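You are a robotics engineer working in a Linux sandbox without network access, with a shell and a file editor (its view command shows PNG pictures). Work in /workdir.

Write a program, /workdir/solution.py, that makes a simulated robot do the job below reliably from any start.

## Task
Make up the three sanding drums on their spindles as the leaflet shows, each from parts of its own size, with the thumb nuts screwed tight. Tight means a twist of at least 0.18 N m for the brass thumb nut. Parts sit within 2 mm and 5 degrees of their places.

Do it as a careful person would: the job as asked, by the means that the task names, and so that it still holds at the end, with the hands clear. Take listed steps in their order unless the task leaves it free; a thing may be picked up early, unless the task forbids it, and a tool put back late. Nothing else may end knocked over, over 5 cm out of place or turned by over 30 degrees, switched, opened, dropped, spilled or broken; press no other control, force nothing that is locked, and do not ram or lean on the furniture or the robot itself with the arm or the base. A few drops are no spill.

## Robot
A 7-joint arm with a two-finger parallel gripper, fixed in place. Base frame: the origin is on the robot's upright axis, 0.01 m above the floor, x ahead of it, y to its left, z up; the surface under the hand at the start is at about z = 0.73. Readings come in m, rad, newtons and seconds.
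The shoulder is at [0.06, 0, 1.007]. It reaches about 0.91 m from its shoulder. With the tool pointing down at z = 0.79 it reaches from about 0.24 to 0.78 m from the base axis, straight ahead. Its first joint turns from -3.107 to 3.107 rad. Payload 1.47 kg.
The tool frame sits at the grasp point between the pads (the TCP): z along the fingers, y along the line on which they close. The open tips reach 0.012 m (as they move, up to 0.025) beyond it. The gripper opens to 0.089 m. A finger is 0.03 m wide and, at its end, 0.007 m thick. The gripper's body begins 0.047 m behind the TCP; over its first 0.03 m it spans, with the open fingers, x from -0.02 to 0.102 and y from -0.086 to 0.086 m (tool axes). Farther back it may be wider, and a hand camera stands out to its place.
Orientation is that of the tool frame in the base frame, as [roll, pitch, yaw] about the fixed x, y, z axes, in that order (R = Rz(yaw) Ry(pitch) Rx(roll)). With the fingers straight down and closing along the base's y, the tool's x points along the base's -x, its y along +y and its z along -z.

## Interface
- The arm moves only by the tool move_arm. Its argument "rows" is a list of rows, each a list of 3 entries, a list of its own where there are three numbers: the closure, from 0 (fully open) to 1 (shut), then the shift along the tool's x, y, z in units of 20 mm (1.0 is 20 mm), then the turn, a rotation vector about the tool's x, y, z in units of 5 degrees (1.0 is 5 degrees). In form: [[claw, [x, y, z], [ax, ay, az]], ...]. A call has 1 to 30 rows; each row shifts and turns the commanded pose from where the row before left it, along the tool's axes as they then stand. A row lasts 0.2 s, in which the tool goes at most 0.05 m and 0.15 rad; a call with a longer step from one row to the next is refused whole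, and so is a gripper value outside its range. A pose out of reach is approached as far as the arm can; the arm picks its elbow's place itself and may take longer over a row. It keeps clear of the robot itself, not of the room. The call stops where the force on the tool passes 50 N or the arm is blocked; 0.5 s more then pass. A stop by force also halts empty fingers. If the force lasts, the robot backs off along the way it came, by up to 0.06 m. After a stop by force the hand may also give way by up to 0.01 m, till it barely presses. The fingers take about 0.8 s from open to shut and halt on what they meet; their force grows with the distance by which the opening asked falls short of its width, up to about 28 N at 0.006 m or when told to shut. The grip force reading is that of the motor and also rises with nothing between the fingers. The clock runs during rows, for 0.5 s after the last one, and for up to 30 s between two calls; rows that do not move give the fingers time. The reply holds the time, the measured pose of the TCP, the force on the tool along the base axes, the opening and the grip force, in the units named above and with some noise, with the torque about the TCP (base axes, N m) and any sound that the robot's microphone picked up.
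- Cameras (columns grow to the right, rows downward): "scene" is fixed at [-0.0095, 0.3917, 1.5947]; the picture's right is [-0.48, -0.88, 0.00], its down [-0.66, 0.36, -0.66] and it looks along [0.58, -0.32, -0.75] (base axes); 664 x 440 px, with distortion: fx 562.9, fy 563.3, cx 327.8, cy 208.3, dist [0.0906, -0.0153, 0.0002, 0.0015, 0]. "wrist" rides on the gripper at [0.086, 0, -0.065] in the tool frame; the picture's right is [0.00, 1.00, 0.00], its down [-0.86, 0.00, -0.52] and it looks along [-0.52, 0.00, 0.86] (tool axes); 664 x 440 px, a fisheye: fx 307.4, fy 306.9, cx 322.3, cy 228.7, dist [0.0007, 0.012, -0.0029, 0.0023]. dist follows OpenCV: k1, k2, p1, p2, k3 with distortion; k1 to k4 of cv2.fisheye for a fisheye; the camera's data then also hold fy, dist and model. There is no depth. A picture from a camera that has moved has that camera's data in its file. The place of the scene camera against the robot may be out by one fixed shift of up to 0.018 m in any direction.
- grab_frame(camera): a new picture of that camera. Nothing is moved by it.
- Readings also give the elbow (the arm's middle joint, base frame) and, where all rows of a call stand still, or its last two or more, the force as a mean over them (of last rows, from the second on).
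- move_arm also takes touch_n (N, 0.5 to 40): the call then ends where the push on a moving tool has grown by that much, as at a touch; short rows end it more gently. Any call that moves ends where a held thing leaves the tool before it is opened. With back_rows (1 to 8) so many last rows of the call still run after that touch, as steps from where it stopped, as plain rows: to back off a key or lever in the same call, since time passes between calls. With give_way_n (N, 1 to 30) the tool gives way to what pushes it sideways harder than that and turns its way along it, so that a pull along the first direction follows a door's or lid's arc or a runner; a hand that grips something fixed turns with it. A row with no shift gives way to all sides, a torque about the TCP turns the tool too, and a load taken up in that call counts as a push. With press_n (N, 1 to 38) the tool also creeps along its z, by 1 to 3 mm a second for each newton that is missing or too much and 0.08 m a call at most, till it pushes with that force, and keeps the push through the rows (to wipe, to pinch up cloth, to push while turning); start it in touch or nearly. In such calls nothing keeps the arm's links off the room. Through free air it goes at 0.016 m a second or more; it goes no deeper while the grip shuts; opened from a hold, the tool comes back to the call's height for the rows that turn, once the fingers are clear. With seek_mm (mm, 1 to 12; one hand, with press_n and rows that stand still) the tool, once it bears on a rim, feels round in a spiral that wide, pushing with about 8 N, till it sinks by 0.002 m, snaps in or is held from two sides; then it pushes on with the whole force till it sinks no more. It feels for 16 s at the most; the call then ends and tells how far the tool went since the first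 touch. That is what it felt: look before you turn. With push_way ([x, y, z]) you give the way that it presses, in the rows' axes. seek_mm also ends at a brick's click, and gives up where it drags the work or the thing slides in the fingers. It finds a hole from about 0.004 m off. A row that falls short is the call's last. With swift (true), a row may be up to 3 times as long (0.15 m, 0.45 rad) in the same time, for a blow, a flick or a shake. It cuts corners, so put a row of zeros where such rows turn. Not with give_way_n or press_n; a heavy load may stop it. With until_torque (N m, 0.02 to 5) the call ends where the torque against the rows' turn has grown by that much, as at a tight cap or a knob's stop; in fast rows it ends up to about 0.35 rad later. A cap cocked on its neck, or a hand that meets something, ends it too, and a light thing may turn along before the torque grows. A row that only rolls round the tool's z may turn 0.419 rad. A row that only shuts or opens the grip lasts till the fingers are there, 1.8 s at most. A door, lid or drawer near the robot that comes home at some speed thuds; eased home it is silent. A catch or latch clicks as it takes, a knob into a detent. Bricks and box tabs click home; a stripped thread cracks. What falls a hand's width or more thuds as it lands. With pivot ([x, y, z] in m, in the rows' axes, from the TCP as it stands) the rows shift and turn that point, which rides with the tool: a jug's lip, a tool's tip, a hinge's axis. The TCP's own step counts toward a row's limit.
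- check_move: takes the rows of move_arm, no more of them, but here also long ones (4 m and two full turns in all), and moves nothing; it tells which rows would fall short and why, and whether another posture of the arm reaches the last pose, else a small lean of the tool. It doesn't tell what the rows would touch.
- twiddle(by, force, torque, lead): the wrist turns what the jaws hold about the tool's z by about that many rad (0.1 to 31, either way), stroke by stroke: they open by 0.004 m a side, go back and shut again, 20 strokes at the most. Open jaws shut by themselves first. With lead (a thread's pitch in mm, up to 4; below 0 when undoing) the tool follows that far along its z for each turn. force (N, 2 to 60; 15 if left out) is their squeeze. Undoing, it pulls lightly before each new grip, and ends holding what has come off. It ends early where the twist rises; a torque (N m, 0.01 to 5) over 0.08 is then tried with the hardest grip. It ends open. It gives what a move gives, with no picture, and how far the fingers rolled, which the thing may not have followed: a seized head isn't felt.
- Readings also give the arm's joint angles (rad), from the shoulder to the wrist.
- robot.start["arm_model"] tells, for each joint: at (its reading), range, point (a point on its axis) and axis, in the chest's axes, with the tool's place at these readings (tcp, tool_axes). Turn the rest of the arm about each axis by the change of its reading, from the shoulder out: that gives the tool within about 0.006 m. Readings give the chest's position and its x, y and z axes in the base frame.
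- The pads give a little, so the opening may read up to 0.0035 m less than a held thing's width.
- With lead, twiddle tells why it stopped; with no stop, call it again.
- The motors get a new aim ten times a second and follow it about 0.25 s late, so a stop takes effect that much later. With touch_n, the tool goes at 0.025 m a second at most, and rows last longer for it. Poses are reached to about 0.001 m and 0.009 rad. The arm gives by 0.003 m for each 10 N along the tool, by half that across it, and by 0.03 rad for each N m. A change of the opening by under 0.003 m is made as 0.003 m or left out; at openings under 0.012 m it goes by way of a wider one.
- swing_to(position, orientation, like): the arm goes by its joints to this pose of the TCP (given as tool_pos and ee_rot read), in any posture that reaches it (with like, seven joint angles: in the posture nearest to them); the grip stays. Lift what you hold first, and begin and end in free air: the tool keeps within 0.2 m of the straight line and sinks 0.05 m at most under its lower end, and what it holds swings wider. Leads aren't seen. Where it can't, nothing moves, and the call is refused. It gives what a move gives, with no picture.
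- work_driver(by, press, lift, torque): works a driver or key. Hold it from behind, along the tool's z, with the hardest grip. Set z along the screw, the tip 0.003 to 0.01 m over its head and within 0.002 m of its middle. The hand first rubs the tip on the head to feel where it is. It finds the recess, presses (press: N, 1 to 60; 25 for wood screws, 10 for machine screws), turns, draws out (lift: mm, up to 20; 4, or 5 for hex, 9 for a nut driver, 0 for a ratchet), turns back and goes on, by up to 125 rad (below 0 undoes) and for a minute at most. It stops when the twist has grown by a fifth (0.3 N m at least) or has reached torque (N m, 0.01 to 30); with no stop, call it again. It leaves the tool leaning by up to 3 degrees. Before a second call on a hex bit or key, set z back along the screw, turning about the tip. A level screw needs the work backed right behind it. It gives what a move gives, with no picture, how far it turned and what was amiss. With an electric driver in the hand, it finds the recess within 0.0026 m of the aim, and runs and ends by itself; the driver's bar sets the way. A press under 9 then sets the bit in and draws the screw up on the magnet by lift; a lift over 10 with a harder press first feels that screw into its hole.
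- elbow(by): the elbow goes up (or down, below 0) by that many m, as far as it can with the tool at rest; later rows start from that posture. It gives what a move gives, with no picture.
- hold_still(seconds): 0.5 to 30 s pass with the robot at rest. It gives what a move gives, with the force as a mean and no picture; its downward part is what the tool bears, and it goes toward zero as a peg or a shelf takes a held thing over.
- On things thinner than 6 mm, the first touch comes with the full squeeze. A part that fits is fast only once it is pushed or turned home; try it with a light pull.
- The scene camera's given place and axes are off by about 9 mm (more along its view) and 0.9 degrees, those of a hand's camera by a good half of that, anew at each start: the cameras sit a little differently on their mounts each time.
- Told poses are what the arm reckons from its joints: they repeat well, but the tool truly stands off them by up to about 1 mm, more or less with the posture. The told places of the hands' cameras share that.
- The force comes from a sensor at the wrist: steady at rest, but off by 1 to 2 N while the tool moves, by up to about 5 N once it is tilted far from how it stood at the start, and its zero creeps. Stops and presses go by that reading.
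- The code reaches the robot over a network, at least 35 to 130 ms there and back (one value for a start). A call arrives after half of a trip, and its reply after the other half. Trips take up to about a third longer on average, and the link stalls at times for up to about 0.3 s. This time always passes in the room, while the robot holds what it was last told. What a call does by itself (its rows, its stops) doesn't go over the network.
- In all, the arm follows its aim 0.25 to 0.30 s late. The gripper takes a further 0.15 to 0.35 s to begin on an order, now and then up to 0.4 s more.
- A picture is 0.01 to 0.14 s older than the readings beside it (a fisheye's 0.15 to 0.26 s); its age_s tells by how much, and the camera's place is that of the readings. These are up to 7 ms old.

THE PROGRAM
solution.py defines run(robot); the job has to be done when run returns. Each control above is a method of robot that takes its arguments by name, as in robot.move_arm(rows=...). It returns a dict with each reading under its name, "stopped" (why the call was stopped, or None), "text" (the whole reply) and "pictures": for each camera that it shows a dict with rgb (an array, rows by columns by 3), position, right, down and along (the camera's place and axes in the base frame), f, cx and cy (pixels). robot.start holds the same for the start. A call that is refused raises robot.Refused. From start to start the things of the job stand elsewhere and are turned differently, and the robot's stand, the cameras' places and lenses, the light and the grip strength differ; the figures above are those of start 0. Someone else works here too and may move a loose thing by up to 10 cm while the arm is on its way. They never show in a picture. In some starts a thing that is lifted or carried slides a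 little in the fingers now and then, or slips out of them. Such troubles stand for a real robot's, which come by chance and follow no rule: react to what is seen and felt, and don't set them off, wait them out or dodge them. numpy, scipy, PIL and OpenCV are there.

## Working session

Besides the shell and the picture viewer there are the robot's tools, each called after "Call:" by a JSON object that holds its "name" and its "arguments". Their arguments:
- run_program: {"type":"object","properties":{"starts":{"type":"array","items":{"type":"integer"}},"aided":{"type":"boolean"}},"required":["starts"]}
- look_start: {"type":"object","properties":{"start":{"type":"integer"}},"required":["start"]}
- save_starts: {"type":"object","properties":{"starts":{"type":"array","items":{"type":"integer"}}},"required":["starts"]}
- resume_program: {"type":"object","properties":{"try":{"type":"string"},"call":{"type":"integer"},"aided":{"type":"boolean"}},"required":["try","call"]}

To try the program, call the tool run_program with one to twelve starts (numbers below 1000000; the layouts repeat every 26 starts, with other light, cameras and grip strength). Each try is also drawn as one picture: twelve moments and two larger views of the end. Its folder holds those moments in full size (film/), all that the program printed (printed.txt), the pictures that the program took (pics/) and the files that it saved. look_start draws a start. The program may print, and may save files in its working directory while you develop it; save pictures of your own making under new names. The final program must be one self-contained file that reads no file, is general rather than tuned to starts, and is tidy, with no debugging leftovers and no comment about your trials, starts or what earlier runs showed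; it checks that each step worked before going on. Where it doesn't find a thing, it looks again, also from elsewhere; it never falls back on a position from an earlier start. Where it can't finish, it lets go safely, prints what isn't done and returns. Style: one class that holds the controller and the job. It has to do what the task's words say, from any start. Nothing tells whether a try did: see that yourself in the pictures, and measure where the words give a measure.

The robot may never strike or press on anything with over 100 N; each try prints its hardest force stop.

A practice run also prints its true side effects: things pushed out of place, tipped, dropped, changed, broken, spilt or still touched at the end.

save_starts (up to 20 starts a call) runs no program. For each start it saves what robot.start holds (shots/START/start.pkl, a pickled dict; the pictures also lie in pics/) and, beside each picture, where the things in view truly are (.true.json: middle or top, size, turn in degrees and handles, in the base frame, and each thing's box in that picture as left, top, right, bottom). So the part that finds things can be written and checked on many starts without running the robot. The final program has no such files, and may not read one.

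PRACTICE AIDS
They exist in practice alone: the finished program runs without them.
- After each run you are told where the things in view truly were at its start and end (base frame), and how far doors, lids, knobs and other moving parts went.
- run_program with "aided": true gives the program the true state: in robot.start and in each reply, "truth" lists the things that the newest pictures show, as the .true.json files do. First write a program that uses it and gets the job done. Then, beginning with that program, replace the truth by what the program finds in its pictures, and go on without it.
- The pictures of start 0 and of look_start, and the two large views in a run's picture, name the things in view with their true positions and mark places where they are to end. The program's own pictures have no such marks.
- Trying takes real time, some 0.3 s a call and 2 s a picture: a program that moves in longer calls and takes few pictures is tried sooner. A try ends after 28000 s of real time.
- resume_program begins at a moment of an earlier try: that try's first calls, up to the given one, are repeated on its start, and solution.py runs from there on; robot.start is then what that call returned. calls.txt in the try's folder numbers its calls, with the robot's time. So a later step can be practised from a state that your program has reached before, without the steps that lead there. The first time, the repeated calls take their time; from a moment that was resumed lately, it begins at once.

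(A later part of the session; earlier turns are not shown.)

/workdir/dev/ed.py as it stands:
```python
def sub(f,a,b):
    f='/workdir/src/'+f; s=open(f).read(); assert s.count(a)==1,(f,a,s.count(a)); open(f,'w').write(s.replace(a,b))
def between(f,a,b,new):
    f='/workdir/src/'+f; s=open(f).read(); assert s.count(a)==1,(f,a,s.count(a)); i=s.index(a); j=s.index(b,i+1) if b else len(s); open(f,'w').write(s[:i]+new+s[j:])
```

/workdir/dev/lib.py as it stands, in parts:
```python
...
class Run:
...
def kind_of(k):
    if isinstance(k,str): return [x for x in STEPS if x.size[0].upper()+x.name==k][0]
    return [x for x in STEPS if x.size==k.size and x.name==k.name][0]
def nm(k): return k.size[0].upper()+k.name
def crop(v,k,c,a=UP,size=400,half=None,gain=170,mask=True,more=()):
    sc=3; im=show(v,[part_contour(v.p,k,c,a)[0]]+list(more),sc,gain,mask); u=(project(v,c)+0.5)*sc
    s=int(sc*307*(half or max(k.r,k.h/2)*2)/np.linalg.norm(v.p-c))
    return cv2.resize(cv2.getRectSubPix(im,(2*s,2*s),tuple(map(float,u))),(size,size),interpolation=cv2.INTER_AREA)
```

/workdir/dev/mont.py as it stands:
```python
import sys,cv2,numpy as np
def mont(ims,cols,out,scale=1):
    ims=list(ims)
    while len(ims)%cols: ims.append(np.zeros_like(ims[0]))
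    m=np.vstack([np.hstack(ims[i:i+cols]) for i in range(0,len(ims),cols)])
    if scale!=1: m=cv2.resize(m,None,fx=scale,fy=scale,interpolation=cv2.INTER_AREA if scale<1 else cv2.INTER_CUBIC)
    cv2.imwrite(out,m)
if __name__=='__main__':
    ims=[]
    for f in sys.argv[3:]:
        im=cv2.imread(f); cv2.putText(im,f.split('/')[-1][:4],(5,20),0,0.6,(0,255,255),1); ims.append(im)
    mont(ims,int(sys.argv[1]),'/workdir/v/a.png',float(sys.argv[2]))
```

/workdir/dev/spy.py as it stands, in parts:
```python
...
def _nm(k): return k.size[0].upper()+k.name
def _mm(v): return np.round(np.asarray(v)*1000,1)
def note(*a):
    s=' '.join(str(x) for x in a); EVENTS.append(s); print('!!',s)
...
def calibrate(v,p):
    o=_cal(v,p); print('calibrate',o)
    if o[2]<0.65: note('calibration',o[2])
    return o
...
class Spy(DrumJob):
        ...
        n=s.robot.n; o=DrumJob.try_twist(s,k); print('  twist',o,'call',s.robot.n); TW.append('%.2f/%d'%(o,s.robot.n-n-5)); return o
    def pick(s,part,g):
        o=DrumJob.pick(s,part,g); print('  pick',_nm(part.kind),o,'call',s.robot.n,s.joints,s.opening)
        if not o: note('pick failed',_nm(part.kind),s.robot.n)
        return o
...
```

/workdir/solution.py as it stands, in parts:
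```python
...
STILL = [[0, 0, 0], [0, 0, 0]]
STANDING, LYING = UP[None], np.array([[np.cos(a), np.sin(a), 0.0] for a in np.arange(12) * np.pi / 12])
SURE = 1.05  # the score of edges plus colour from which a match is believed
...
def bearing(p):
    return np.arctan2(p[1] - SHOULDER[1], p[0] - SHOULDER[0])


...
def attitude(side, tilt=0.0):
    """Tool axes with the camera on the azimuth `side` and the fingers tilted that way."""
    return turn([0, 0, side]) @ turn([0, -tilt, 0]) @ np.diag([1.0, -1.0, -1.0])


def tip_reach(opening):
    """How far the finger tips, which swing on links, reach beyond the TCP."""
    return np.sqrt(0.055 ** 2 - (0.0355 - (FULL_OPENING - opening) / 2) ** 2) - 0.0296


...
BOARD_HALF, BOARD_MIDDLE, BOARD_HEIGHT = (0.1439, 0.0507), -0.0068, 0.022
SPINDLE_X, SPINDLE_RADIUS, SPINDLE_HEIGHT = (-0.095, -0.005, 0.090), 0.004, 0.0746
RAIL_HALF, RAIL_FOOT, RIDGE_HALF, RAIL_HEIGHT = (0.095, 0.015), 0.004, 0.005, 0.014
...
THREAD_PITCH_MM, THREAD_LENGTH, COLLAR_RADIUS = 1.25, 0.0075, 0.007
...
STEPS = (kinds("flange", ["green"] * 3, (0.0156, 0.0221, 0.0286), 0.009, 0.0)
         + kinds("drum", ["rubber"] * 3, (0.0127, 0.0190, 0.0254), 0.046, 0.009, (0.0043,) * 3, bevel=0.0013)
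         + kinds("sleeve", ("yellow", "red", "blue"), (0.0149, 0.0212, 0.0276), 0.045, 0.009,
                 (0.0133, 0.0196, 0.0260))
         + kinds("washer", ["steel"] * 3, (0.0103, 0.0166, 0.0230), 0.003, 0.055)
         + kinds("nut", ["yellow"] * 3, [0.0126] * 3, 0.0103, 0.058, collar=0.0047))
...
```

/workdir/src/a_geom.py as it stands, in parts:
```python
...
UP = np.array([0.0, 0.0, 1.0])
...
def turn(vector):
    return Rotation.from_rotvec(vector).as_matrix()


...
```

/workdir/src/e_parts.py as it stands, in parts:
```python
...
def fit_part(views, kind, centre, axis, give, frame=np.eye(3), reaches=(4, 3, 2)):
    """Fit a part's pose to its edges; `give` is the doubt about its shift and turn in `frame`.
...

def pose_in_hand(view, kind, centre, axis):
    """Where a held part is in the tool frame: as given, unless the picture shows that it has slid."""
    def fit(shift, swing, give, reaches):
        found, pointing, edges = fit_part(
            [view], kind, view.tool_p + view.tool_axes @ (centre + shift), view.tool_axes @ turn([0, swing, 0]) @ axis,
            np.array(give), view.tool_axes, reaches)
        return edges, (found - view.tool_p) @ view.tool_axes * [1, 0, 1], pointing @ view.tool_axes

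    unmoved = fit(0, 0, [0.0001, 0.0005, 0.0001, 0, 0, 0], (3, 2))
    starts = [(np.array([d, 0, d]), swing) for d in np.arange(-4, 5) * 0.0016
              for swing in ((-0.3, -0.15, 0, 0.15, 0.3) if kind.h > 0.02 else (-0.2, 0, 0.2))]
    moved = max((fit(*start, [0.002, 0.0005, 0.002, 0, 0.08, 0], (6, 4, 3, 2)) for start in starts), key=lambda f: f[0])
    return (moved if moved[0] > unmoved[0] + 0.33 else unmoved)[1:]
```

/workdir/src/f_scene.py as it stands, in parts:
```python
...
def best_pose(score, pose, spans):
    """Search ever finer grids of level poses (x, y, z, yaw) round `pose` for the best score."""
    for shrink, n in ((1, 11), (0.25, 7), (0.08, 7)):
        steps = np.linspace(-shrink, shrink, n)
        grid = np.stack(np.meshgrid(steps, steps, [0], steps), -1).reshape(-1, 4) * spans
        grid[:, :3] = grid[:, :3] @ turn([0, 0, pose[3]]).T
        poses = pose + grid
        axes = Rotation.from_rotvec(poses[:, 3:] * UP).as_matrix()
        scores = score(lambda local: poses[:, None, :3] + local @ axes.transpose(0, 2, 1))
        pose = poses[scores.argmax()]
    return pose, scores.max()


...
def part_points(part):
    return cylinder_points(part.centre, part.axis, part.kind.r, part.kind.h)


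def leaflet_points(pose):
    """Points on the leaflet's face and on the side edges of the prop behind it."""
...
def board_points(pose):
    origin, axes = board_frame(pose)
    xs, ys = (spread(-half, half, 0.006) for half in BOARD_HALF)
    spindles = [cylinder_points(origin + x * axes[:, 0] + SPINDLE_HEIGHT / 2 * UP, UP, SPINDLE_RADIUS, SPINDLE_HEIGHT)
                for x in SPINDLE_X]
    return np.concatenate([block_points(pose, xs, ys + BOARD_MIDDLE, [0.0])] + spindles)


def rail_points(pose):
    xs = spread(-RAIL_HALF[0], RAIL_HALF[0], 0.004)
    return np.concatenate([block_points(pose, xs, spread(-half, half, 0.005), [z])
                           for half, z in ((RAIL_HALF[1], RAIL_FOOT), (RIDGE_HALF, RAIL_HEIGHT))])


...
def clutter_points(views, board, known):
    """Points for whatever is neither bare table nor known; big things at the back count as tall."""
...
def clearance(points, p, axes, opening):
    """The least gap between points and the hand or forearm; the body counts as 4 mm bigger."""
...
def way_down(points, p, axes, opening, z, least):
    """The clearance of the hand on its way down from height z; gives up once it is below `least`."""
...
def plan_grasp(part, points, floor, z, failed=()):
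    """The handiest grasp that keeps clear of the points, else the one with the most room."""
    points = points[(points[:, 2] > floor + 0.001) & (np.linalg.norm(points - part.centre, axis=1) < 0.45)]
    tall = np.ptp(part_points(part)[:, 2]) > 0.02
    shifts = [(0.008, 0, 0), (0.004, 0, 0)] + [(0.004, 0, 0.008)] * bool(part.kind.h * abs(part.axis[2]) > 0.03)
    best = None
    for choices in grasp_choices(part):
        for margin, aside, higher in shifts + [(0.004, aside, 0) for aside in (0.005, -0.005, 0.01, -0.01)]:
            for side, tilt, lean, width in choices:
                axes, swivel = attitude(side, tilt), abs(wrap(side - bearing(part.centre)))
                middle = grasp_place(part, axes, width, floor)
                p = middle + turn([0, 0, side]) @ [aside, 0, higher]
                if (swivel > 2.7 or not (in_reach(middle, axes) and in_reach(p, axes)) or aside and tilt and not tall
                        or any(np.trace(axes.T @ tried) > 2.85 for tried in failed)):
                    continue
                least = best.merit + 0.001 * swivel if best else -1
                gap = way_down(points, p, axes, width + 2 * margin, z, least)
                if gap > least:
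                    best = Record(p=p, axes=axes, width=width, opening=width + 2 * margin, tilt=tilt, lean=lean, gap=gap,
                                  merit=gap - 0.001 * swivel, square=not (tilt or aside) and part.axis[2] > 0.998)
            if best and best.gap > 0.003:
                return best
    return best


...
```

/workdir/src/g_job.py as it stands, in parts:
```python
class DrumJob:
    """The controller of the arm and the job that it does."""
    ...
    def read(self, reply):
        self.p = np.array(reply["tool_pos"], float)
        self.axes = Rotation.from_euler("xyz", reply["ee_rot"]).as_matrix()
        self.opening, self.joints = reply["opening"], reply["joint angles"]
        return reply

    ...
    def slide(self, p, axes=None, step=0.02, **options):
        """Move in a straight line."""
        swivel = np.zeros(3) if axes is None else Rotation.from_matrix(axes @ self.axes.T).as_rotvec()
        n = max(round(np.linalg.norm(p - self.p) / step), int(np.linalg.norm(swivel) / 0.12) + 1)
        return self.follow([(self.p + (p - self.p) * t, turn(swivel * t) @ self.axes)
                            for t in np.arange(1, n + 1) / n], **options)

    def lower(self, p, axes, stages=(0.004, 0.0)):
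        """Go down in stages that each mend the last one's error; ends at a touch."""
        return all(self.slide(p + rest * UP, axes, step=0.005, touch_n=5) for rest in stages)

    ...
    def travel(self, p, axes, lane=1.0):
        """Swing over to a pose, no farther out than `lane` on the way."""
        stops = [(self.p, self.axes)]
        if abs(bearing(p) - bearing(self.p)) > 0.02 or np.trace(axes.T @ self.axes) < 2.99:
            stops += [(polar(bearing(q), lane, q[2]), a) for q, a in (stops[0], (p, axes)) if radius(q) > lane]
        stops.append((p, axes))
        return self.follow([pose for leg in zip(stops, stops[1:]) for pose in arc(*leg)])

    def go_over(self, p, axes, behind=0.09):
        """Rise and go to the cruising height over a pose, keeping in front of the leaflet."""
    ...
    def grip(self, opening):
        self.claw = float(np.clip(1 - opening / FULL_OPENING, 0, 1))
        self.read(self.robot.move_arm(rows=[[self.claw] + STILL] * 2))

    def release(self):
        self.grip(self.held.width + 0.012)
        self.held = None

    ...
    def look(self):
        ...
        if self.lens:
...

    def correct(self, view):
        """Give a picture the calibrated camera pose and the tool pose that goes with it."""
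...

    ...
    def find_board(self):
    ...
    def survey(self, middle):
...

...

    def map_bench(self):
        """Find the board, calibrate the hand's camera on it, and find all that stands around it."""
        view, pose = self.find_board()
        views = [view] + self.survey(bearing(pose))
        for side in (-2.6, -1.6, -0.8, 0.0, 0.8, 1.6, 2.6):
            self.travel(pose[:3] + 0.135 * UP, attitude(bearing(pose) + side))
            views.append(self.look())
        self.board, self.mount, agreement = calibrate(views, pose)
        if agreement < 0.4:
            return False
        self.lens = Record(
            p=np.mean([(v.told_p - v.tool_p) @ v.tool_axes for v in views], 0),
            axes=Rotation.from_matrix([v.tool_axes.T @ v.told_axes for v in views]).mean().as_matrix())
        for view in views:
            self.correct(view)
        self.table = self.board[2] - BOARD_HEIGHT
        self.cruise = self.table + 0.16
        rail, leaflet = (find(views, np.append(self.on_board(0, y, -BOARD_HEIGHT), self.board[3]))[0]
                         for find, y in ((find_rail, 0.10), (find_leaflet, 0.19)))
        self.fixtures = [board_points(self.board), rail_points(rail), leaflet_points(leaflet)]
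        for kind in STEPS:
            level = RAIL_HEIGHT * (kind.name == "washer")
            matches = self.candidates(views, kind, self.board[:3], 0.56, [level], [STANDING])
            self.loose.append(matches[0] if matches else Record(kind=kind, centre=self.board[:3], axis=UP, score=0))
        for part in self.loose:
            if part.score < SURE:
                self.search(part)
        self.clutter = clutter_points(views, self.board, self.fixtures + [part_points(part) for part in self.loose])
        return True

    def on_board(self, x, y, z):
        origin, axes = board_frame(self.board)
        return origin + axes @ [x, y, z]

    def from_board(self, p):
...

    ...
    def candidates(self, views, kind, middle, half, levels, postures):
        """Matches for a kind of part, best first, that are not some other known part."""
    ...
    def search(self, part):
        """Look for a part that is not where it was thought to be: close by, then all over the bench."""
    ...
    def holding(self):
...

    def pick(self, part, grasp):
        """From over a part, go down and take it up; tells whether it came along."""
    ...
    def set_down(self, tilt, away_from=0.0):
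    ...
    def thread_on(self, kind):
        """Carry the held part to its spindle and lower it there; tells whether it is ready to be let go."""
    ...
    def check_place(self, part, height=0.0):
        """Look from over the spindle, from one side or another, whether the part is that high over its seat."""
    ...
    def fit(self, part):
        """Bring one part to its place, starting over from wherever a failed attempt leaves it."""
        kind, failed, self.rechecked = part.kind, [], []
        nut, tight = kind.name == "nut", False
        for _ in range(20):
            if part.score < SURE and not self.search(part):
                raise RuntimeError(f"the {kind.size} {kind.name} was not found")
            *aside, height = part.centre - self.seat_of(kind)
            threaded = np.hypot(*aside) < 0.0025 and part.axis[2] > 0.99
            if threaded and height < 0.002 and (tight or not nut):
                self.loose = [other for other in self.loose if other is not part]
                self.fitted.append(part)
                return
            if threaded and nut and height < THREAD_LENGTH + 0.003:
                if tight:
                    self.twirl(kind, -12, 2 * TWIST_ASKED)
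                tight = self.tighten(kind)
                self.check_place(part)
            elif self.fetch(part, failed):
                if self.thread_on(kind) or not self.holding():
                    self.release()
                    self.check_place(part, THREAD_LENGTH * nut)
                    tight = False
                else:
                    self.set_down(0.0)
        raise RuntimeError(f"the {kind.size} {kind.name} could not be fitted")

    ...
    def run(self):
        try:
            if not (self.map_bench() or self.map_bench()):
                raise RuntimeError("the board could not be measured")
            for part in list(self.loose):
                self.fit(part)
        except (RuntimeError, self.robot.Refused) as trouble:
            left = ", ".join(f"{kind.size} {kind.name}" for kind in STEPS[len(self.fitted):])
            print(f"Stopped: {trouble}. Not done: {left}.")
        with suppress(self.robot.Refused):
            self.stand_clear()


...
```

Call:
{"name": "run_program", "arguments": {"starts": [20,17,22,21,15], "aided": true}}

```text
start 20: the program ran to its end; ended at 1790 s after 843 calls; force stops 0; side effects: none; picture: runs/020_start20/film.png
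truly, at the start (base frame, m): small flange middle [0.725, -0.171, 0.75], turned 36.0 degrees; small rubber drum middle [0.813, -0.403, 0.769], turned -111.0 degrees; small sanding sleeve middle [0.415, -0.642, 0.768], turned 39.0 degrees; small washer middle [0.502, -0.526, 0.761], turned -144.0 degrees; medium flange middle [0.654, -0.147, 0.75], turned -74.0 degrees; medium rubber drum middle [0.569, -0.28, 0.769], turned -2.0 degrees; medium sanding sleeve middle [0.284, -0.339, 0.768], turned 126.0 degrees; medium washer middle [0.463, -0.556, 0.761], turned -146.0 degrees; large flange middle [0.651, -0.424, 0.75], turned 169.0 degrees; large rubber drum middle [0.688, -0.234, 0.769], turned -52.0 degrees; large sanding sleeve middle [0.26, -0.762, 0.768], turned 58.0 degrees; large washer middle [0.559, -0.485, 0.761], turned -144.0 degrees; brass thumb nut middle [0.157, -0.443, 0.753], turned 26.0 degrees; brass thumb nut middle [0.474, -0.612, 0.753], turned 10.0 degrees; brass thumb nut middle [0.335, -0.65, 0.753], turned 176.0 degrees
truly, at the end (base frame, m): small flange middle [0.525, -0.386, 0.772], turned -10.0 degrees; small rubber drum middle [0.525, -0.386, 0.8], turned -90.0 degrees; small sanding sleeve middle [0.526, -0.386, 0.799], turned 91.0 degrees; small washer middle [0.524, -0.386, 0.824], turned 169.0 degrees; medium flange middle [0.451, -0.439, 0.772], turned -59.0 degrees; medium rubber drum middle [0.451, -0.439, 0.8], turned -22.0 degrees; medium sanding sleeve middle [0.452, -0.439, 0.799], turned 174.0 degrees; medium washer middle [0.452, -0.439, 0.824], turned -8.0 degrees; large flange middle [0.375, -0.495, 0.772], turned -107.0 degrees; large rubber drum middle [0.375, -0.494, 0.8], turned -40.0 degrees; large sanding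 sleeve middle [0.375, -0.493, 0.799], turned 113.0 degrees; large washer middle [0.375, -0.495, 0.824], turned 168.0 degrees; brass thumb nut middle [0.375, -0.495, 0.833], turned 80.0 degrees; brass thumb nut middle [0.525, -0.386, 0.833], turned 176.0 degrees; brass thumb nut middle [0.452, -0.439, 0.833], turned -126.0 degrees
                                                                                                                                                                                                                                                                                                                                                                                                                                                                                                                                                                                                                                                                                                                                                                                                                                                                                                                                                                                                                                                                                                                                                                                                                                                                                                                                                                                                                                                                                                                                                                                                                                                            
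75 16: the held thing left the tool; t
75 heard: thud
not threaded Sflange 75
unconfirmed check_place Sflange v 21 e 0.15 c 0.00 135
unconfirmed check_place Sflange v 22 e 0.14 c 0.00 135
search Sflange True call 82 v 23 + 4 moved 134 at [-106. -133.  -18.] tilt 0 score 1.87 err (0.7, 0) cpu 1
slide seen Swasher [-0.8  0.  -1.3] 1 deg v 87
484 10: it sank and bears again, or is 
566 4: the held thing left the tool; th
pick failed Snut 567
search Snut True call 567 v 102 + 4 moved 37 at [ 45. 169. -17.] tilt 180 score 1.69 err (0.9, 180) cpu 2
598 5: the held thing left the tool; th
pick failed Snut 599
search Snut True call 599 v 109 + 4 moved 8 at [ 44. 161. -17.] tilt 180 score 1.66 err None cpu 2
unconfirmed fetch Snut v 116 e 0.14 c 0.12 18
search Snut True call 643 v 117 + 4 moved 18 at [225.   2. -12.] tilt 0 score 1.46 err (1.0, 0) cpu 2
fitted 15 twists 0.28/13 0.29/8 0.26/6 cpu 35

start 17: the program ran to its end; ended at 1709 s after 795 calls; force stops 0; side effects: none; picture: runs/020_start17/film.png
truly, at the start (base frame, m): small flange middle [0.479, 0.177, 0.736], turned -81.0 degrees; small rubber drum middle [0.751, 0.213, 0.755], turned -62.0 degrees; small sanding sleeve middle [0.445, -0.269, 0.754], turned -174.0 degrees; small washer middle [0.715, -0.076, 0.747], turned -96.0 degrees; medium flange middle [0.418, -0.072, 0.736], turned -164.0 degrees; medium rubber drum middle [0.663, 0.142, 0.755], turned -55.0 degrees; medium sanding sleeve middle [0.646, -0.264, 0.754], turned -20.0 degrees; medium washer middle [0.706, -0.15, 0.747], turned -93.0 degrees; large flange middle [0.74, 0.103, 0.736], turned -110.0 degrees; large rubber drum middle [0.743, 0.292, 0.755], turned -129.0 degrees; large sanding sleeve middle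 [0.435, -0.366, 0.754], turned 174.0 degrees; large washer middle [0.722, -0.007, 0.747], turned -96.0 degrees; brass thumb nut middle [0.674, -0.325, 0.739], turned -17.0 degrees; brass thumb nut middle [0.528, -0.082, 0.739], turned -120.0 degrees; brass thumb nut middle [0.792, -0.435, 0.739], turned 143.0 degrees
truly, at the end (base frame, m): small flange middle [0.626, 0.033, 0.758], turned -69.0 degrees; small rubber drum middle [0.626, 0.033, 0.786], turned -66.0 degrees; small sanding sleeve middle [0.626, 0.033, 0.785], turned -101.0 degrees; small washer middle [0.625, 0.033, 0.81], turned 36.0 degrees; medium flange middle [0.617, -0.055, 0.758], turned -112.0 degrees; medium rubber drum middle [0.616, -0.056, 0.786], turned -30.0 degrees; medium sanding sleeve middle [0.617, -0.056, 0.785], turned 63.0 degrees; medium washer middle [0.616, -0.056, 0.81], turned -105.0 degrees; large flange middle [0.607, -0.15, 0.758], turned -30.0 degrees; large rubber drum middle [0.607, -0.15, 0.786], turned -110.0 degrees; large sanding sleeve middle [0.607, -0.15, 0.785], turned -108.0 degrees; large washer middle [0.606, -0.151, 0.81], turned -144.0 degrees; brass thumb nut middle [0.626, 0.034, 0.819], turned 39.0 degrees; brass thumb nut middle [0.606, -0.15, 0.819], turned 167.0 degrees; brass thumb nut middle [0.616, -0.056, 0.819], turned -161.0 degrees
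                                                                                                                                                                                                                                                                                                                                                                                                                                                                                                                                                                                                                                                                                                                                                                                                                                                                                                                                                                                                                                                                                                                                                                                                                                                                                                                                                                                                                                                                                                                                                                                                                                                                                                                                                                                                                                                                                                                                                                                                                                              
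164 10: the held thing left the tool; t
search Sdrum True call 165 v 36 + 4 moved 1 at [-301.   16.    1.] tilt 0 score 1.61 err (0.6, 0) cpu 2
slipped Lsleeve [-0.1  0.3  6.4] 0 v 71
slide seen Lsleeve [-1.3  0.   6.3] 0 deg v 71
slide seen Swasher [-1.7  0.  -0. ] 2 deg v 76
412 10: it sank and bears again, or is 
463 6: the held thing left the tool; th
pick failed Lwasher 464
search Lwasher True call 464 v 86 + 4 moved 1 at [-66.  99.  -6.] tilt 0 score 1.96 err (1.0, 0) cpu 1
fitted 15 twists 0.28/25 0.24/28 0.24/28 cpu 29

start 22: the program ran to its end; ended at 1562 s after 731 calls; force stops 0; side effects: none; picture: runs/020_start22/film.png
truly, at the start (base frame, m): small flange middle [0.464, 0.52, 0.742], turned -99.0 degrees; small rubber drum middle [0.74, 0.445, 0.76], turned 127.0 degrees; small sanding sleeve middle [0.579, -0.043, 0.76], turned 43.0 degrees; small washer middle [0.734, 0.194, 0.753], turned -82.0 degrees; medium flange middle [0.69, 0.555, 0.742], turned 131.0 degrees; medium rubber drum middle [0.614, 0.468, 0.76], turned -156.0 degrees; medium sanding sleeve middle [0.492, -0.01, 0.76], turned -15.0 degrees; medium washer middle [0.743, 0.126, 0.753], turned -83.0 degrees; large flange middle [0.331, 0.359, 0.742], turned 4.0 degrees; large rubber drum middle [0.48, 0.223, 0.76], turned -131.0 degrees; large sanding sleeve middle [0.492, 0.13, 0.76], turned -177.0 degrees; large washer middle [0.724, 0.264, 0.753], turned -82.0 degrees; brass thumb nut middle [0.725, -0.211, 0.745], turned -81.0 degrees; brass thumb nut middle [0.502, -0.095, 0.745], turned -16.0 degrees; brass thumb nut middle [0.613, -0.106, 0.745], turned 22.0 degrees
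truly, at the end (base frame, m): small flange middle [0.621, 0.279, 0.764], turned -94.0 degrees; small rubber drum middle [0.621, 0.279, 0.791], turned 145.0 degrees; small sanding sleeve middle [0.621, 0.279, 0.791], turned 101.0 degrees; small washer middle [0.62, 0.279, 0.816], turned -131.0 degrees; medium flange middle [0.633, 0.19, 0.764], turned 163.0 degrees; medium rubber drum middle [0.634, 0.19, 0.791], turned -145.0 degrees; medium sanding sleeve middle [0.634, 0.19, 0.791], turned 40.0 degrees; medium washer middle [0.633, 0.19, 0.816], turned -113.0 degrees; large flange middle [0.647, 0.096, 0.764], turned 5.0 degrees; large rubber drum middle [0.647, 0.097, 0.791], turned -112.0 degrees; large sanding sleeve middle [0.647, 0.096, 0.791], turned -140.0 degrees; large washer middle [0.647, 0.096, 0.816], turned -147.0 degrees; brass thumb nut middle [0.647, 0.096, 0.825], turned -33.0 degrees; brass thumb nut middle [0.633, 0.19, 0.825], turned 33.0 degrees; brass thumb nut middle [0.62, 0.279, 0.825], turned 76.0 degrees
6 19.722 7 None [0.593, 0.604, -0.529, 1.649, 0.346, 0.983, 3.035]
   twiddle 709 0.26 19.373 8 None [0.394, 0.562, -0.281, 1.639, 0.169, 0.976, 1.817]
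  twist 0.27 call 725
  confirm check_place Lnut view 113 call 730 True edges 0.77 colour 0.87 shift [0.3 0. ] err [0.1 0.1 0.4]
                                                                                                                                                                                                                                                                                                                                                                                                                                                                                                                                                                                                                                                                                                                                                                                                                                                                                                                                                                                                                                                                                                                                                                                                                                                                                                                                                                                                                                                                                                                                                                                                                                                                                                                                                                                                                                                                                                                                                                                                                                                                                
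unconfirmed pick Ldrum v 53 e 0.09 c 0.00 72
pick failed Ldrum 279
search Ldrum True call 279 v 54 + 4 moved 71 at [-122. -111.    1.] tilt 0 score 1.60 err (0.9, 0) cpu 2
fitted 15 twists 0.30/9 0.25/28 0.27/9 cpu 27

start 21: the program ran to its end; ended at 1620 s after 733 calls; force stops 0; side effects: none; picture: runs/020_start21/film.png
truly, at the start (base frame, m): small flange middle [0.515, 0.053, 0.746], turned -54.0 degrees; small rubber drum middle [0.843, 0.146, 0.765], turned 53.0 degrees; small sanding sleeve middle [0.697, -0.359, 0.764], turned 9.0 degrees; small washer middle [0.725, -0.069, 0.757], turned -103.0 degrees; medium flange middle [0.765, 0.189, 0.746], turned -134.0 degrees; medium rubber drum middle [0.509, 0.21, 0.765], turned -133.0 degrees; medium sanding sleeve middle [0.619, -0.351, 0.764], turned 21.0 degrees; medium washer middle [0.715, -0.115, 0.757], turned -104.0 degrees; large flange middle [0.6, 0.178, 0.746], turned 176.0 degrees; large rubber drum middle [0.682, 0.256, 0.765], turned 152.0 degrees; large sanding sleeve middle [0.48, -0.045, 0.764], turned -138.0 degrees; large washer middle [0.741, -0.001, 0.757], turned -103.0 degrees; brass thumb nut middle [0.664, -0.276, 0.749], turned 24.0 degrees; brass thumb nut middle [0.57, -0.241, 0.749], turned 0.0 degrees; brass thumb nut middle [0.804, -0.017, 0.749], turned -78.0 degrees
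truly, at the end (base frame, m): small flange middle [0.652, 0.051, 0.768], turned -43.0 degrees; small rubber drum middle [0.652, 0.051, 0.796], turned 67.0 degrees; small sanding sleeve middle [0.652, 0.051, 0.795], turned 68.0 degrees; small washer middle [0.651, 0.051, 0.82], turned -151.0 degrees; medium flange middle [0.63, -0.036, 0.768], turned -75.0 degrees; medium rubber drum middle [0.63, -0.036, 0.796], turned -127.0 degrees; medium sanding sleeve middle [0.63, -0.036, 0.795], turned 85.0 degrees; medium washer middle [0.631, -0.036, 0.82], turned -150.0 degrees; large flange middle [0.608, -0.129, 0.768], turned -147.0 degrees; large rubber drum middle [0.607, -0.129, 0.796], turned 168.0 degrees; large sanding sleeve middle [0.607, -0.128, 0.795], turned -102.0 degrees; large washer middle [0.608, -0.13, 0.82], turned -147.0 degrees; brass thumb nut middle [0.608, -0.129, 0.829], turned 65.0 degrees; brass thumb nut middle [0.63, -0.037, 0.829], turned 42.0 degrees; brass thumb nut middle [0.651, 0.051, 0.829], turned -88.0 degrees
                                                                                                                                                                                                                                                                                                                                                                                                                                                                                                                                                                                                                                                                                                                                                                                                                                                                                                                                                                                                                                                                                                                                                                                                                                                                                                                                                                                        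                                                                                                                                                                                                                                                                                                                                                                                                                                                                                                                                                                                                     
slipped Sflange [-1.3 -0.3  1.8] 0 v 21
unconfirmed pick Lflange v 32 e 0.22 c 0.00 79
pick failed Lflange 147
search Lflange True call 147 v 33 + 4 moved 78 at [-134. -105.  -18.] tilt 0 score 1.77 err (2.3, 0) cpu 1
slipped Lflange [-0.6 -0.9  1.7] 0 v 40
slipped Mdrum [-1.5 -0.8  2. ] 0 v 53
slipped Ldrum [-1.5 -0.3  1.9] 0 v 58
slide seen Ldrum [-1.5  0.   0.1] 0 deg v 58
slipped Msleeve [-1.8 -0.3  1.2] 1 v 71
slipped Swasher [-1.  -0.6  1.9] 0 v 81
slipped Lwasher [-1.  -0.3  2. ] 0 v 91
slipped Snut [-1.9 -0.2  2.1] 0 v 99
fitted 15 twists 0.25/28 0.31/9 0.31/8 cpu 28

start 15: the program ran to its end; ended at 1701 s after 768 calls; force stops 0; side effects: none; picture: runs/020_start15/film.png
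truly, at the start (base frame, m): small flange middle [0.786, 0.209, 0.738], turned 78.0 degrees; small rubber drum middle [0.494, 0.124, 0.757], turned -161.0 degrees; small sanding sleeve middle [0.613, -0.196, 0.756], turned -25.0 degrees; small washer middle [0.713, -0.025, 0.749], turned -99.0 degrees; medium flange middle [0.485, 0.06, 0.738], turned -84.0 degrees; medium rubber drum middle [0.875, 0.203, 0.757], turned 51.0 degrees; medium sanding sleeve middle [0.636, -0.351, 0.756], turned -42.0 degrees; medium washer middle [0.703, -0.077, 0.749], turned -100.0 degrees; large flange middle [0.481, 0.367, 0.738], turned 14.0 degrees; large rubber drum middle [0.718, 0.332, 0.757], turned -18.0 degrees; large sanding sleeve middle [0.531, -0.211, 0.756], turned 43.0 degrees; large washer middle [0.724, 0.045, 0.749], turned -99.0 degrees; brass thumb nut middle [0.559, -0.402, 0.741], turned 157.0 degrees; brass thumb nut middle [0.357, -0.107, 0.741], turned -111.0 degrees; brass thumb nut middle [0.507, -0.006, 0.741], turned 103.0 degrees
truly, at the end (base frame, m): small flange middle [0.629, 0.089, 0.76], turned 129.0 degrees; small rubber drum middle [0.629, 0.089, 0.788], turned -137.0 degrees; small sanding sleeve middle [0.629, 0.089, 0.787], turned -42.0 degrees; small washer middle [0.629, 0.089, 0.812], turned -150.0 degrees; medium flange middle [0.616, 0.001, 0.76], turned -114.0 degrees; medium rubber drum middle [0.616, 0.0, 0.788], turned 74.0 degrees; medium sanding sleeve middle [0.617, 0.0, 0.787], turned 25.0 degrees; medium washer middle [0.616, 0.0, 0.812], turned -114.0 degrees; large flange middle [0.602, -0.094, 0.76], turned 7.0 degrees; large rubber drum middle [0.602, -0.093, 0.788], turned -9.0 degrees; large sanding sleeve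 middle [0.602, -0.093, 0.787], turned 103.0 degrees; large washer middle [0.602, -0.093, 0.812], turned 177.0 degrees; brass thumb nut middle [0.601, -0.094, 0.821], turned -153.0 degrees; brass thumb nut middle [0.629, 0.089, 0.821], turned -72.0 degrees; brass thumb nut middle [0.616, 0.0, 0.821], turned -35.0 degrees; sanding drum leaflet middle [0.844, -0.077, 0.867], turned -100.0 degrees
lace Lnut view 103 call 715 True edges 0.79 colour 0.91 shift [-0.  -0.2] err [ 1.  -0.2 -0.3]
   twiddle 721 0.26 19.897 7 None [0.553, 0.56, -0.831, 1.859, 0.504, 0.942, 3.06]
   twiddle 727 0.26 19.722 7 None [0.485, 0.522, -0.749, 1.869, 0.45, 0.916, 3.061]
  twist 0.24 call 762
  confirm check_place Lnut view 104 call 767 True edges 0.80 colour 0.91 shift [-0.1 -0.3] err [ 1.  -0.3  0.2]
                                                                                                                                                                                                                                                                                                                                                                                                                                                                                                                                                                                                                                                                                                                                                                                                                                                                                                                                                                                                                                                                                                                                                                                                                                                                                                                                                                                                                                                                                                                                                                                                                                                                      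                                                                                                                                                                                                                                                                                                                                                                                                          
slide seen Ssleeve [ 1.1  0.  -1.7] 4 deg v 60
fitted 15 twists 0.22/28 0.25/28 0.23/28 0.24/28 cpu 28
```

```bash
cd /workdir && awk '/plan Snut/{f=1} f' runs/020_start20/printed.txt | cut -c1-200 | head -32; grep -B6 -A3 'stop 164' runs/020_start17/printed.txt | cut -c1-200; cat > dev/t_slip.py <<'E'
exec(open('/workdir/dev/lib.py').read())
ims=[]
for f in sorted(sum([glob.glob(f'/workdir/runs/{p}/log.pkl') for p in sys.argv[1:]],[])):
    R=Run(f.split('/')[-2]); zs=[]
    for i,d in enumerate(R.log):
        if not d['held'] or d['tag']!='thread_on': continue
        k,centre,axis=d['held']; kind=kind_of(k); view=R[i]
        def fit(shift, swing, give, reaches):
            found, pointing, edges = fit_part([view], kind, view.tool_p + view.tool_axes @ (centre + shift), view.tool_axes @ turn([0, swing, 0]) @ axis, np.array(give), view.tool_axes, reaches)
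            return edges, ((found - view.tool_p) @ view.tool_axes-centre)*1000, np.degrees((pointing @ view.tool_axes)[0])
        un=fit(0, 0, [0.0001, 0.0005, 0.0001, 0, 0, 0], (3, 2))
        zo=max((fit(np.array([0,0,z]),0,[0.0001,0.0005,0.003,0,0,0],(6,4,3,2)) for z in np.arange(-2,5)*0.003),key=lambda f:f[0])
        starts = [(np.array([d, 0, d]), swing) for d in np.arange(-4, 5) * 0.0016 for swing in ((-0.3, -0.15, 0, 0.15, 0.3) if kind.h > 0.02 else (-0.2, 0, 0.2))]
        mv = max((fit(*start, [0.002, 0.0005, 0.002, 0, 0.08, 0], (6, 4, 3, 2)) for start in starts), key=lambda f: f[0])
        c=view.tool_p+view.tool_axes@centre
        T=[t for t in view.truth if (kind.name if kind.name!='drum' else 'rubber') in t['name']]; 
        t=min(T,key=lambda t:np.linalg.norm(t['centre']-c)); td=(t['centre']+UP*kind.collar/2-c)@view.tool_axes*1000; zs.append(td)
        if mv[0]>un[0]+0.25 or np.linalg.norm(td)>3.5:
            print(R.name,i,nm(kind),'true',td.round(1),t['tilt'],'un %.2f'%un[0],'| z %.2f'%zo[0],zo[1].round(1),'| free %.2f'%mv[0],mv[1].round(1),'%.0f'%mv[2])
            if kind.name=='washer': ims.append(crop(view,kind,c,view.tool_axes@axis))
    print(R.name,'median',np.median(zs,0).round(1))
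cv2.imwrite('/tmp/a.png',np.hstack(ims[:4]))
E
python3 dev/t_slip.py '016*' '020*'
```

```text
 plan Snut [ 0.473  -0.6116  0.7556] [0. 0. 1.] r 0.738 side -40 tilt 15 lean 0 gap 11.8 width 25 margin 8 square False stretch 0.612 cpu 0.1
  confirm fetch Snut view 99 call 555 True edges 0.47 colour 0.92 shift [ 0.1 -0.6] err [-0.9 -0.2  0.3]
  confirm pick Snut view 100 call 558 True edges 0.78 colour 0.91 shift [0.6 0.6] err [-0.3  0.4  0.3]
   stop 566 move_arm stopped in row 4: the held thing left the tool; the commanded pose is now the measured one [0.4748, -0.6067, 0.8493] [-1.5, 0.2, 0.9] 0.0168
  pick Snut False call 567 [-0.681, 0.983, -0.452, 1.04, 0.234, 0.981, 0.658] 0.0367
!! pick failed Snut 567
!! search Snut True call 567 v 102 + 4 moved 37 at [ 45. 169. -17.] tilt 180 score 1.69 err (0.9, 180) cpu 2
 plan Snut [ 0.5102 -0.6049  0.7509] [-0. -0. -1.] r 0.754 side 150 tilt -28 lean 90 gap 5.6 width 25 margin 4 square False stretch 0.586 cpu 0.1
  confirm fetch Snut view 106 call 587 True edges 0.84 colour 0.92 shift [-0.  -0.3] err [-0.9 -0.2  0.3]
  confirm pick Snut view 107 call 590 True edges 0.86 colour 0.95 shift [ 0.5 -0. ] err [-0.3 -0.3  0.3]
   stop 598 move_arm stopped in row 5: the held thing left the tool; the commanded pose is now the measured one [0.5111, -0.6029, 0.8689] [-2.0, -0.3, 1.6] 0.0168
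  pick Snut False call 599 [-0.822, 0.827, -0.084, 1.274, -0.339, 0.653, -2.325] 0.0367
!! pick failed Snut 599
!! search Snut True call 599 v 109 + 4 moved 8 at [ 44. 161. -17.] tilt 180 score 1.66 err None cpu 2
 plan Snut [ 0.5061 -0.5984  0.7509] [-0. -0. -1.] r 0.746 side -140 tilt -28 lean 90 gap 7.4 width 25 margin 8 square False stretch 0.589 cpu 0.0
  confirm fetch Snut view 113 call 620 True edges 0.84 colour 0.91 shift [-0.5  0.3] err None
  confirm pick Snut view 114 call 623 True edges 0.86 colour 0.91 shift [ 0.7 -0. ] err None
  pick Snut True call 631 [-0.733, 0.848, -0.468, 1.171, 0.862, 0.965, 1.944] 0.0256
   stop 635 move_arm touch [0.2595, -0.5736, 0.7701] [-0.8, -0.2, 3.1] 0.0256
  set down Snut call 636 62.0 [ 0.2122  0.0153 -0.0094] [ 0.9795 -0.2017  0.    ] [-2.361, 1.164, 1.019, 1.899, 0.473, 0.421, -2.019] cpu 0.2
 plan Snut [ 0.2842 -0.5787  0.7584] [ 0.9795 -0.2017  0.    ] r 0.621 side 57 tilt -28 lean 90 gap 11.9 width 25 margin 8 square False stretch 0.625 cpu 0.0
  confirm fetch Snut view 116 call 643 False edges 0.14 colour 0.12 shift [-0.7  1.6] err [17.6 -0.2  3. ]
!! unconfirmed fetch Snut v 116 e 0.14 c 0.12 18
!! search Snut True call 643 v 117 + 4 moved 18 at [225.   2. -12.] tilt 0 score 1.46 err (1.0, 0) cpu 2
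 plan Snut [ 0.266  -0.5761  0.7556] [-0.  0.  1.] r 0.612 side 0 tilt 0 lean 0 gap 20.0 width 25 margin 8 square True stretch 0.536 cpu 0.1
  confirm fetch Snut view 121 call 660 True edges 0.69 colour 0.91 shift [-0.4 -0.6] err [-0.3  0.4  0.3]
  confirm pick Snut view 122 call 663 True edges 0.86 colour 0.95 shift [0.2 0.6] err [-0.1  0.9  0.3]
  pick Snut True call 671 [-1.082, 0.536, -0.192, 1.497, 0.11, 1.115, -0.075] 0.0248
  in hand: true-believed [ 0.7 -0.4 -0.3] 1 view 124
   stop 679 move_arm touch [0.5243, -0.3857, 0.8638] [-0.5, 0.5, 0.2] 0.0248
  thread_on Snut True call 679 [0.2 0.4 7.6] 21.8
  confirm check_place Snut view 125 call 685 True edges 0.87 colour 0.98 shift [-0.1 -0.1] err [-1.1 -0.1 -0.2]
  thread_on Lflange True call 141 [0.1 0.1 5.2] 18.1
  confirm check_place Lflange view 32 call 147 True edges 0.82 colour 0.92 shift [0.2 0.1] err [ 0.7 -0.4  0.9]
 plan Sdrum [0.7513 0.2137 0.7554] [-0.  0.  1.] r 0.724 side 30 tilt 15 lean 0 gap 20.0 width 25 margin 8 square False stretch 0.590 cpu 0.0
  confirm fetch Sdrum view 33 call 151 True edges 0.83 colour 0.87 shift [ 0.  -0.2] err [0.3 0.5 0.4]
  confirm pick Sdrum view 34 call 154 True edges 0.86 colour 0.85 shift [-0.1 -0. ] err [0.2 0.5 0.4]
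  pick Sdrum True call 162 [0.173, 0.789, 0.134, 1.189, 0.058, 0.946, -0.59] 0.0239
   stop 164 move_arm stopped in row 10: the held thing left the tool; the commanded pose is now the measured one [0.6573, 0.2346, 0.8444] [0.1, -0.2, -0.5] 0.0172
  set down Sdrum call 165 15.0 [-0.3009  0.0149  0.001 ] [0. 0. 1.] [0.363, 0.541, 0.014, 1.752, -0.012, 0.583, 0.005] cpu 0.1
!! search Sdrum True call 165 v 36 + 4 moved 1 at [-301.   16.    1.] tilt 0 score 1.61 err (0.6, 0) cpu 2
 plan Sdrum [0.6634 0.2371 0.7554] [-0. -0.  1.] r 0.648 side 0 tilt 0 lean 0 gap 20.0 width 25 margin 8 square True stretch 0.573 cpu 0.1
016_start12 58 Ssleeve true [ 0.8 -0.2 -1.9] 0 un 0.39 | z 0.77 [ 0.1  0.1 -1.7] | free 0.77 [ 0.7  0.1 -2.4] 0
016_start12 median [ 0.6 -0.2  0. ]
016_start20 median [ 0.6 -0.1 -0.2]
016_start24 40 Lflange true [ 0.5 -0.1 -0.5] 0 un 0.64 | z 0.73 [-0.2 -0.  -0.6] | free 0.91 [-0.9  0.   0.5] -1
016_start24 median [ 0.5  0.1 -0.3]
016_start4 41 Sdrum true [-0.7 -0.9 -0.1] 0 un 0.32 | z 0.55 [-0.1  0.8 -0.8] | free 0.69 [-2.1  0.1  0.7] -0
016_start4 69 Lsleeve true [-0.1 -0.1  0.3] 0 un 0.70 | z 0.72 [-0.2 -0.4 -0.8] | free 0.99 [-1.7  0.   0.3] 0
016_start4 median [-0.1 -0.1  0.4]
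020_start15 60 Ssleeve true [-0.8 -0.1 -0.2] 0 un 0.37 | z 0.79 [-0.2  0.4 -0.9] | free 0.82 [ 1.1  0.1 -1.7] 4
020_start15 median [-0.1 -0.6 -0.1]
020_start17 48 Mdrum true [ 0.  -0.2  0.1] 1 un 0.51 | z 0.67 [-0.2  0.3 -0.7] | free 0.77 [-1.3  0.2  0.3] 0
020_start17 71 Lsleeve true [-0.1  0.3  6.4] 0 un 0.22 | z 0.80 [-0.3  0.3  5.4] | free 0.94 [-1.3  0.2  6.3] 0
020_start17 76 Swasher true [-0.2 -0.1 -1. ] 0 un 0.20 | z 0.85 [ 0.   0.4 -1.7] | free 0.85 [-1.7  0.4 -0. ] 2
020_start17 median [-0.   0.   0.3]
020_start20 87 Swasher true [ 0.8  0.3 -1.4] 0 un 0.07 | z 0.90 [ 0.   0.3 -2.1] | free 0.95 [-0.8  0.2 -1.3] 1
020_start20 median [0.7 0.  0.2]
020_start21 58 Ldrum true [-1.5 -0.3  1.9] 0 un 0.29 | z 0.56 [-0.2 -0.9 -1.1] | free 0.78 [-1.5  0.1  0.1] 0
020_start21 median [-1.  -0.3  1.7]
020_start22 50 Mdrum true [-0.4 -0.3  0.7] 1 un 0.51 | z 0.57 [-0.1 -0.5 -0.6] | free 0.77 [-1.7 -0.   0.8] 0
020_start22 median [-0.  -0.   0.1]
```

View /tmp/a.png

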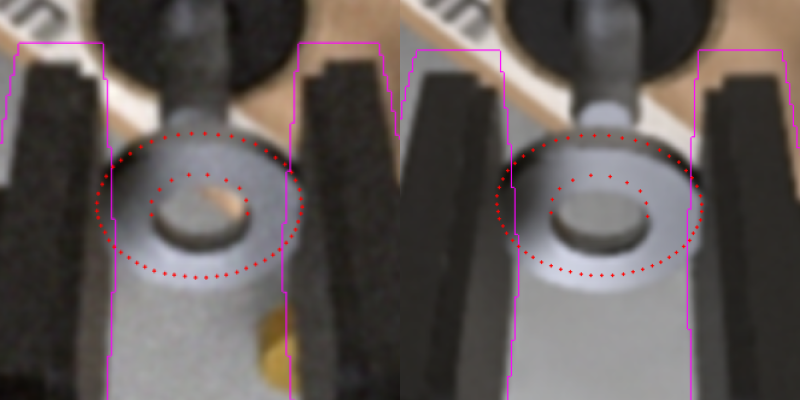

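```bash
cd /workdir && python3 - <<'E'
import sys; sys.path.insert(0,'dev')
from ed import *
between('e_parts.py',"def pose_in_hand",None,'''def pose_in_hand(view, kind, centre, axis):
    """Where a held part is in the tool frame: as given, unless the picture shows that it has slid or swung."""
    def fit(shift, swing, give, reaches=(6, 4, 3, 2)):
        tool = view.tool_axes
        found, pointing, edges = fit_part([view], kind, view.tool_p + tool @ (centre + shift),
                                          tool @ turn([0, swing, 0]) @ axis, np.array(give), tool, reaches)
        return Record(edges=edges, centre=(found - view.tool_p) @ tool * [1, 0, 1], axis=pointing @ tool)

    best = fit(0, 0, [0.0001, 0.0005, 0.0001, 0, 0, 0], (3, 2))
    slid = [fit([0, 0, d], 0, [0.0001, 0.0005, 0.003, 0, 0, 0]) for d in np.arange(-2, 5) * 0.003]
    swung = [fit([d, 0, d], swing, [0.002, 0.0005, 0.002, 0, 0.08, 0])
             for d in np.arange(-4, 5) * 0.0016 for swing in (-0.3, -0.15, 0, 0.15, 0.3)]
    for fits in (slid, swung):
        best = max([best] + [f for f in fits if f.edges > best.edges + 0.3], key=lambda f: f.edges)
        best.edges = max(f.edges for f in fits + [best])
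    return best.centre, best.axis
''')
sub('f_scene.py',"""                gap = way_down(points, p, axes, width + 2 * margin, z, least)
                if gap > least:
""","""                gap = way_down(points, p, axes, width + 2 * margin, z, least)
                if gap > least:
                    gap = min(gap, clearance(points, p, axes, width) + 0.002)
                if gap > least:
""")
sub('g_job.py',"""                if self.thread_on(kind) or not self.holding():
                    self.release()
                    self.check_place(part, THREAD_LENGTH * nut)
                    tight = False
                else:
                    self.set_down(0.0)
""","""                tight, arrived = False, self.thread_on(kind)
                if self.holding() and not arrived:
                    self.set_down(0.0)
                    continue
                self.release()
                part.centre, part.score = self.p, 0
                if arrived:
                    self.check_place(part, THREAD_LENGTH * nut)
""")
between('g_job.py',"    def map_bench(self):","    def on_board",'''    def measure_board(self):
        """Find the board and calibrate the hand's camera on it; gives pictures of the whole bench."""
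        for _ in range(3):
            view, pose = self.find_board()
            views = [view] + self.survey(bearing(pose))
            for side in (-2.6, -1.6, -0.8, 0.0, 0.8, 1.6, 2.6):
                self.travel(pose[:3] + 0.135 * UP, attitude(bearing(pose) + side))
                views.append(self.look())
            pose, mount, agreement = calibrate(views, pose)
            if agreement > 0.4:
                break
        else:
            raise RuntimeError("the board could not be measured")
        self.board, self.mount, self.cruise = pose, mount, pose[2] + 0.138
        self.lens = Record(
            p=np.mean([(v.told_p - v.tool_p) @ v.tool_axes for v in views], 0),
            axes=Rotation.from_matrix([v.tool_axes.T @ v.told_axes for v in views]).mean().as_matrix())
        self.feel_board()
        self.table = self.board[2] - BOARD_HEIGHT
        for view in views:
            self.correct(view)
        return views

    def feel_board(self):
        """Touch the board lightly between two spindles, since pictures tell its height least well."""
        self.grip(0.02)
        p, axes = self.on_board(np.mean(SPINDLE_X[:2]), 0, tip_reach(self.opening)), attitude(self.board[3] + np.pi)
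        if self.go_over(p, axes) and self.lower(p, axes, [0.008]):
            arrived = [self.slide(p - 0.008 * UP, axes, step=0.0022, touch_n=3) for _ in range(2)]
            if not any(arrived):
                self.board[2] += self.p[2] - p[2]
                self.mount[:3] -= (self.p[2] - p[2]) * self.lens.axes[2]
        self.rise()

    def map_bench(self):
        """Find the board, the parts, and all else that stands around them."""
        views = self.measure_board()
        rail, leaflet = (find(views, np.append(self.on_board(0, y, -BOARD_HEIGHT), self.board[3]))
                         for find, y in ((find_rail, 0.10), (find_leaflet, 0.19)))
        self.fixtures = [board_points(self.board), rail_points(rail), leaflet_points(leaflet)]
        for kind in STEPS:
            level = RAIL_HEIGHT * (kind.name == "washer")
            matches = self.candidates(views, kind, self.board[:3], 0.56, [level], [STANDING])
            self.loose.append(matches[0] if matches else Record(kind=kind, centre=self.board[:3], axis=UP, score=0))
        for part in self.loose:
            if part.score < SURE:
                self.search(part)
        self.clutter = clutter_points(views, self.board, self.fixtures + [part_points(part) for part in self.loose])

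''')
sub('f_scene.py',"    return pose, scores.max()","    return pose")
sub('g_job.py',"""            if not (self.map_bench() or self.map_bench()):
                raise RuntimeError("the board could not be measured")
""","""            self.map_bench()
""")
s=open('dev/spy.py').read()
s=s.replace("    def pick(s,part,g):","    def feel_board(s):\n        z=s.board[2]; DrumJob.feel_board(s); TW.append('dz %.1f'%((s.board[2]-z)*1000)); print('felt',s.board[2]-z)\n    def pick(s,part,g):")
open('dev/spy.py','w').write(s)
E
cat > dev/drops.py <<'E'

class Dropper(Spy):
    """test harness: lets go of things at random moments"""
    RATE=0.3
    def __init__(s,robot):
        Spy.__init__(s,robot); s.rng=np.random.default_rng(int(np.asarray(robot.start['pictures']['wrist']['rgb']).sum())+SEED); s.fuse=None; s.count={}
    def rise(s):
        if s.held and sys._getframe(1).f_code.co_name=='pick':
            k=_nm(s.held.part.kind); s.fuse=None
            if s.rng.random()<s.RATE and s.count.get(k,0)<2: s.fuse=int(s.rng.integers(6,42)); s.count[k]=s.count.get(k,0)+1
        return Spy.rise(s)
    def follow(s,poses,**o):
        if not s.held or s.fuse is None: return Spy.follow(s,poses,**o)
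        if s.fuse>=len(poses): s.fuse-=len(poses); return Spy.follow(s,poses,**o)
        rows,p,axes=[],s.p,s.axes
        for i,(q,a) in enumerate(poses[:s.fuse+4]):
            rows.append([s.claw if i<s.fuse else s.claw-0.2,(axes.T@(q-p)/0.02).tolist(),(Rotation.from_matrix(axes.T@a).as_rotvec(degrees=True)/5).tolist()]); p,axes=q,a
        rows+=[[s.claw-0.2]+STILL]*2; s.fuse=None
        for part in (rows[:-20],rows[-20:],[[s.claw-0.2]+STILL]*2,[[s.claw]+STILL]*2):
            if part: s.read(s.robot.r.move_arm(rows=part)); s.robot.n+=1
        note('DROP',_nm(s.held.part.kind),s.robot.n,np.round(_mm(s.from_board(s.p))))
        return False
JOB=Dropper; SEED=0
E
cat src/*.py dev/spy.py dev/drops.py > solution.py
```

```text
(no output)
```

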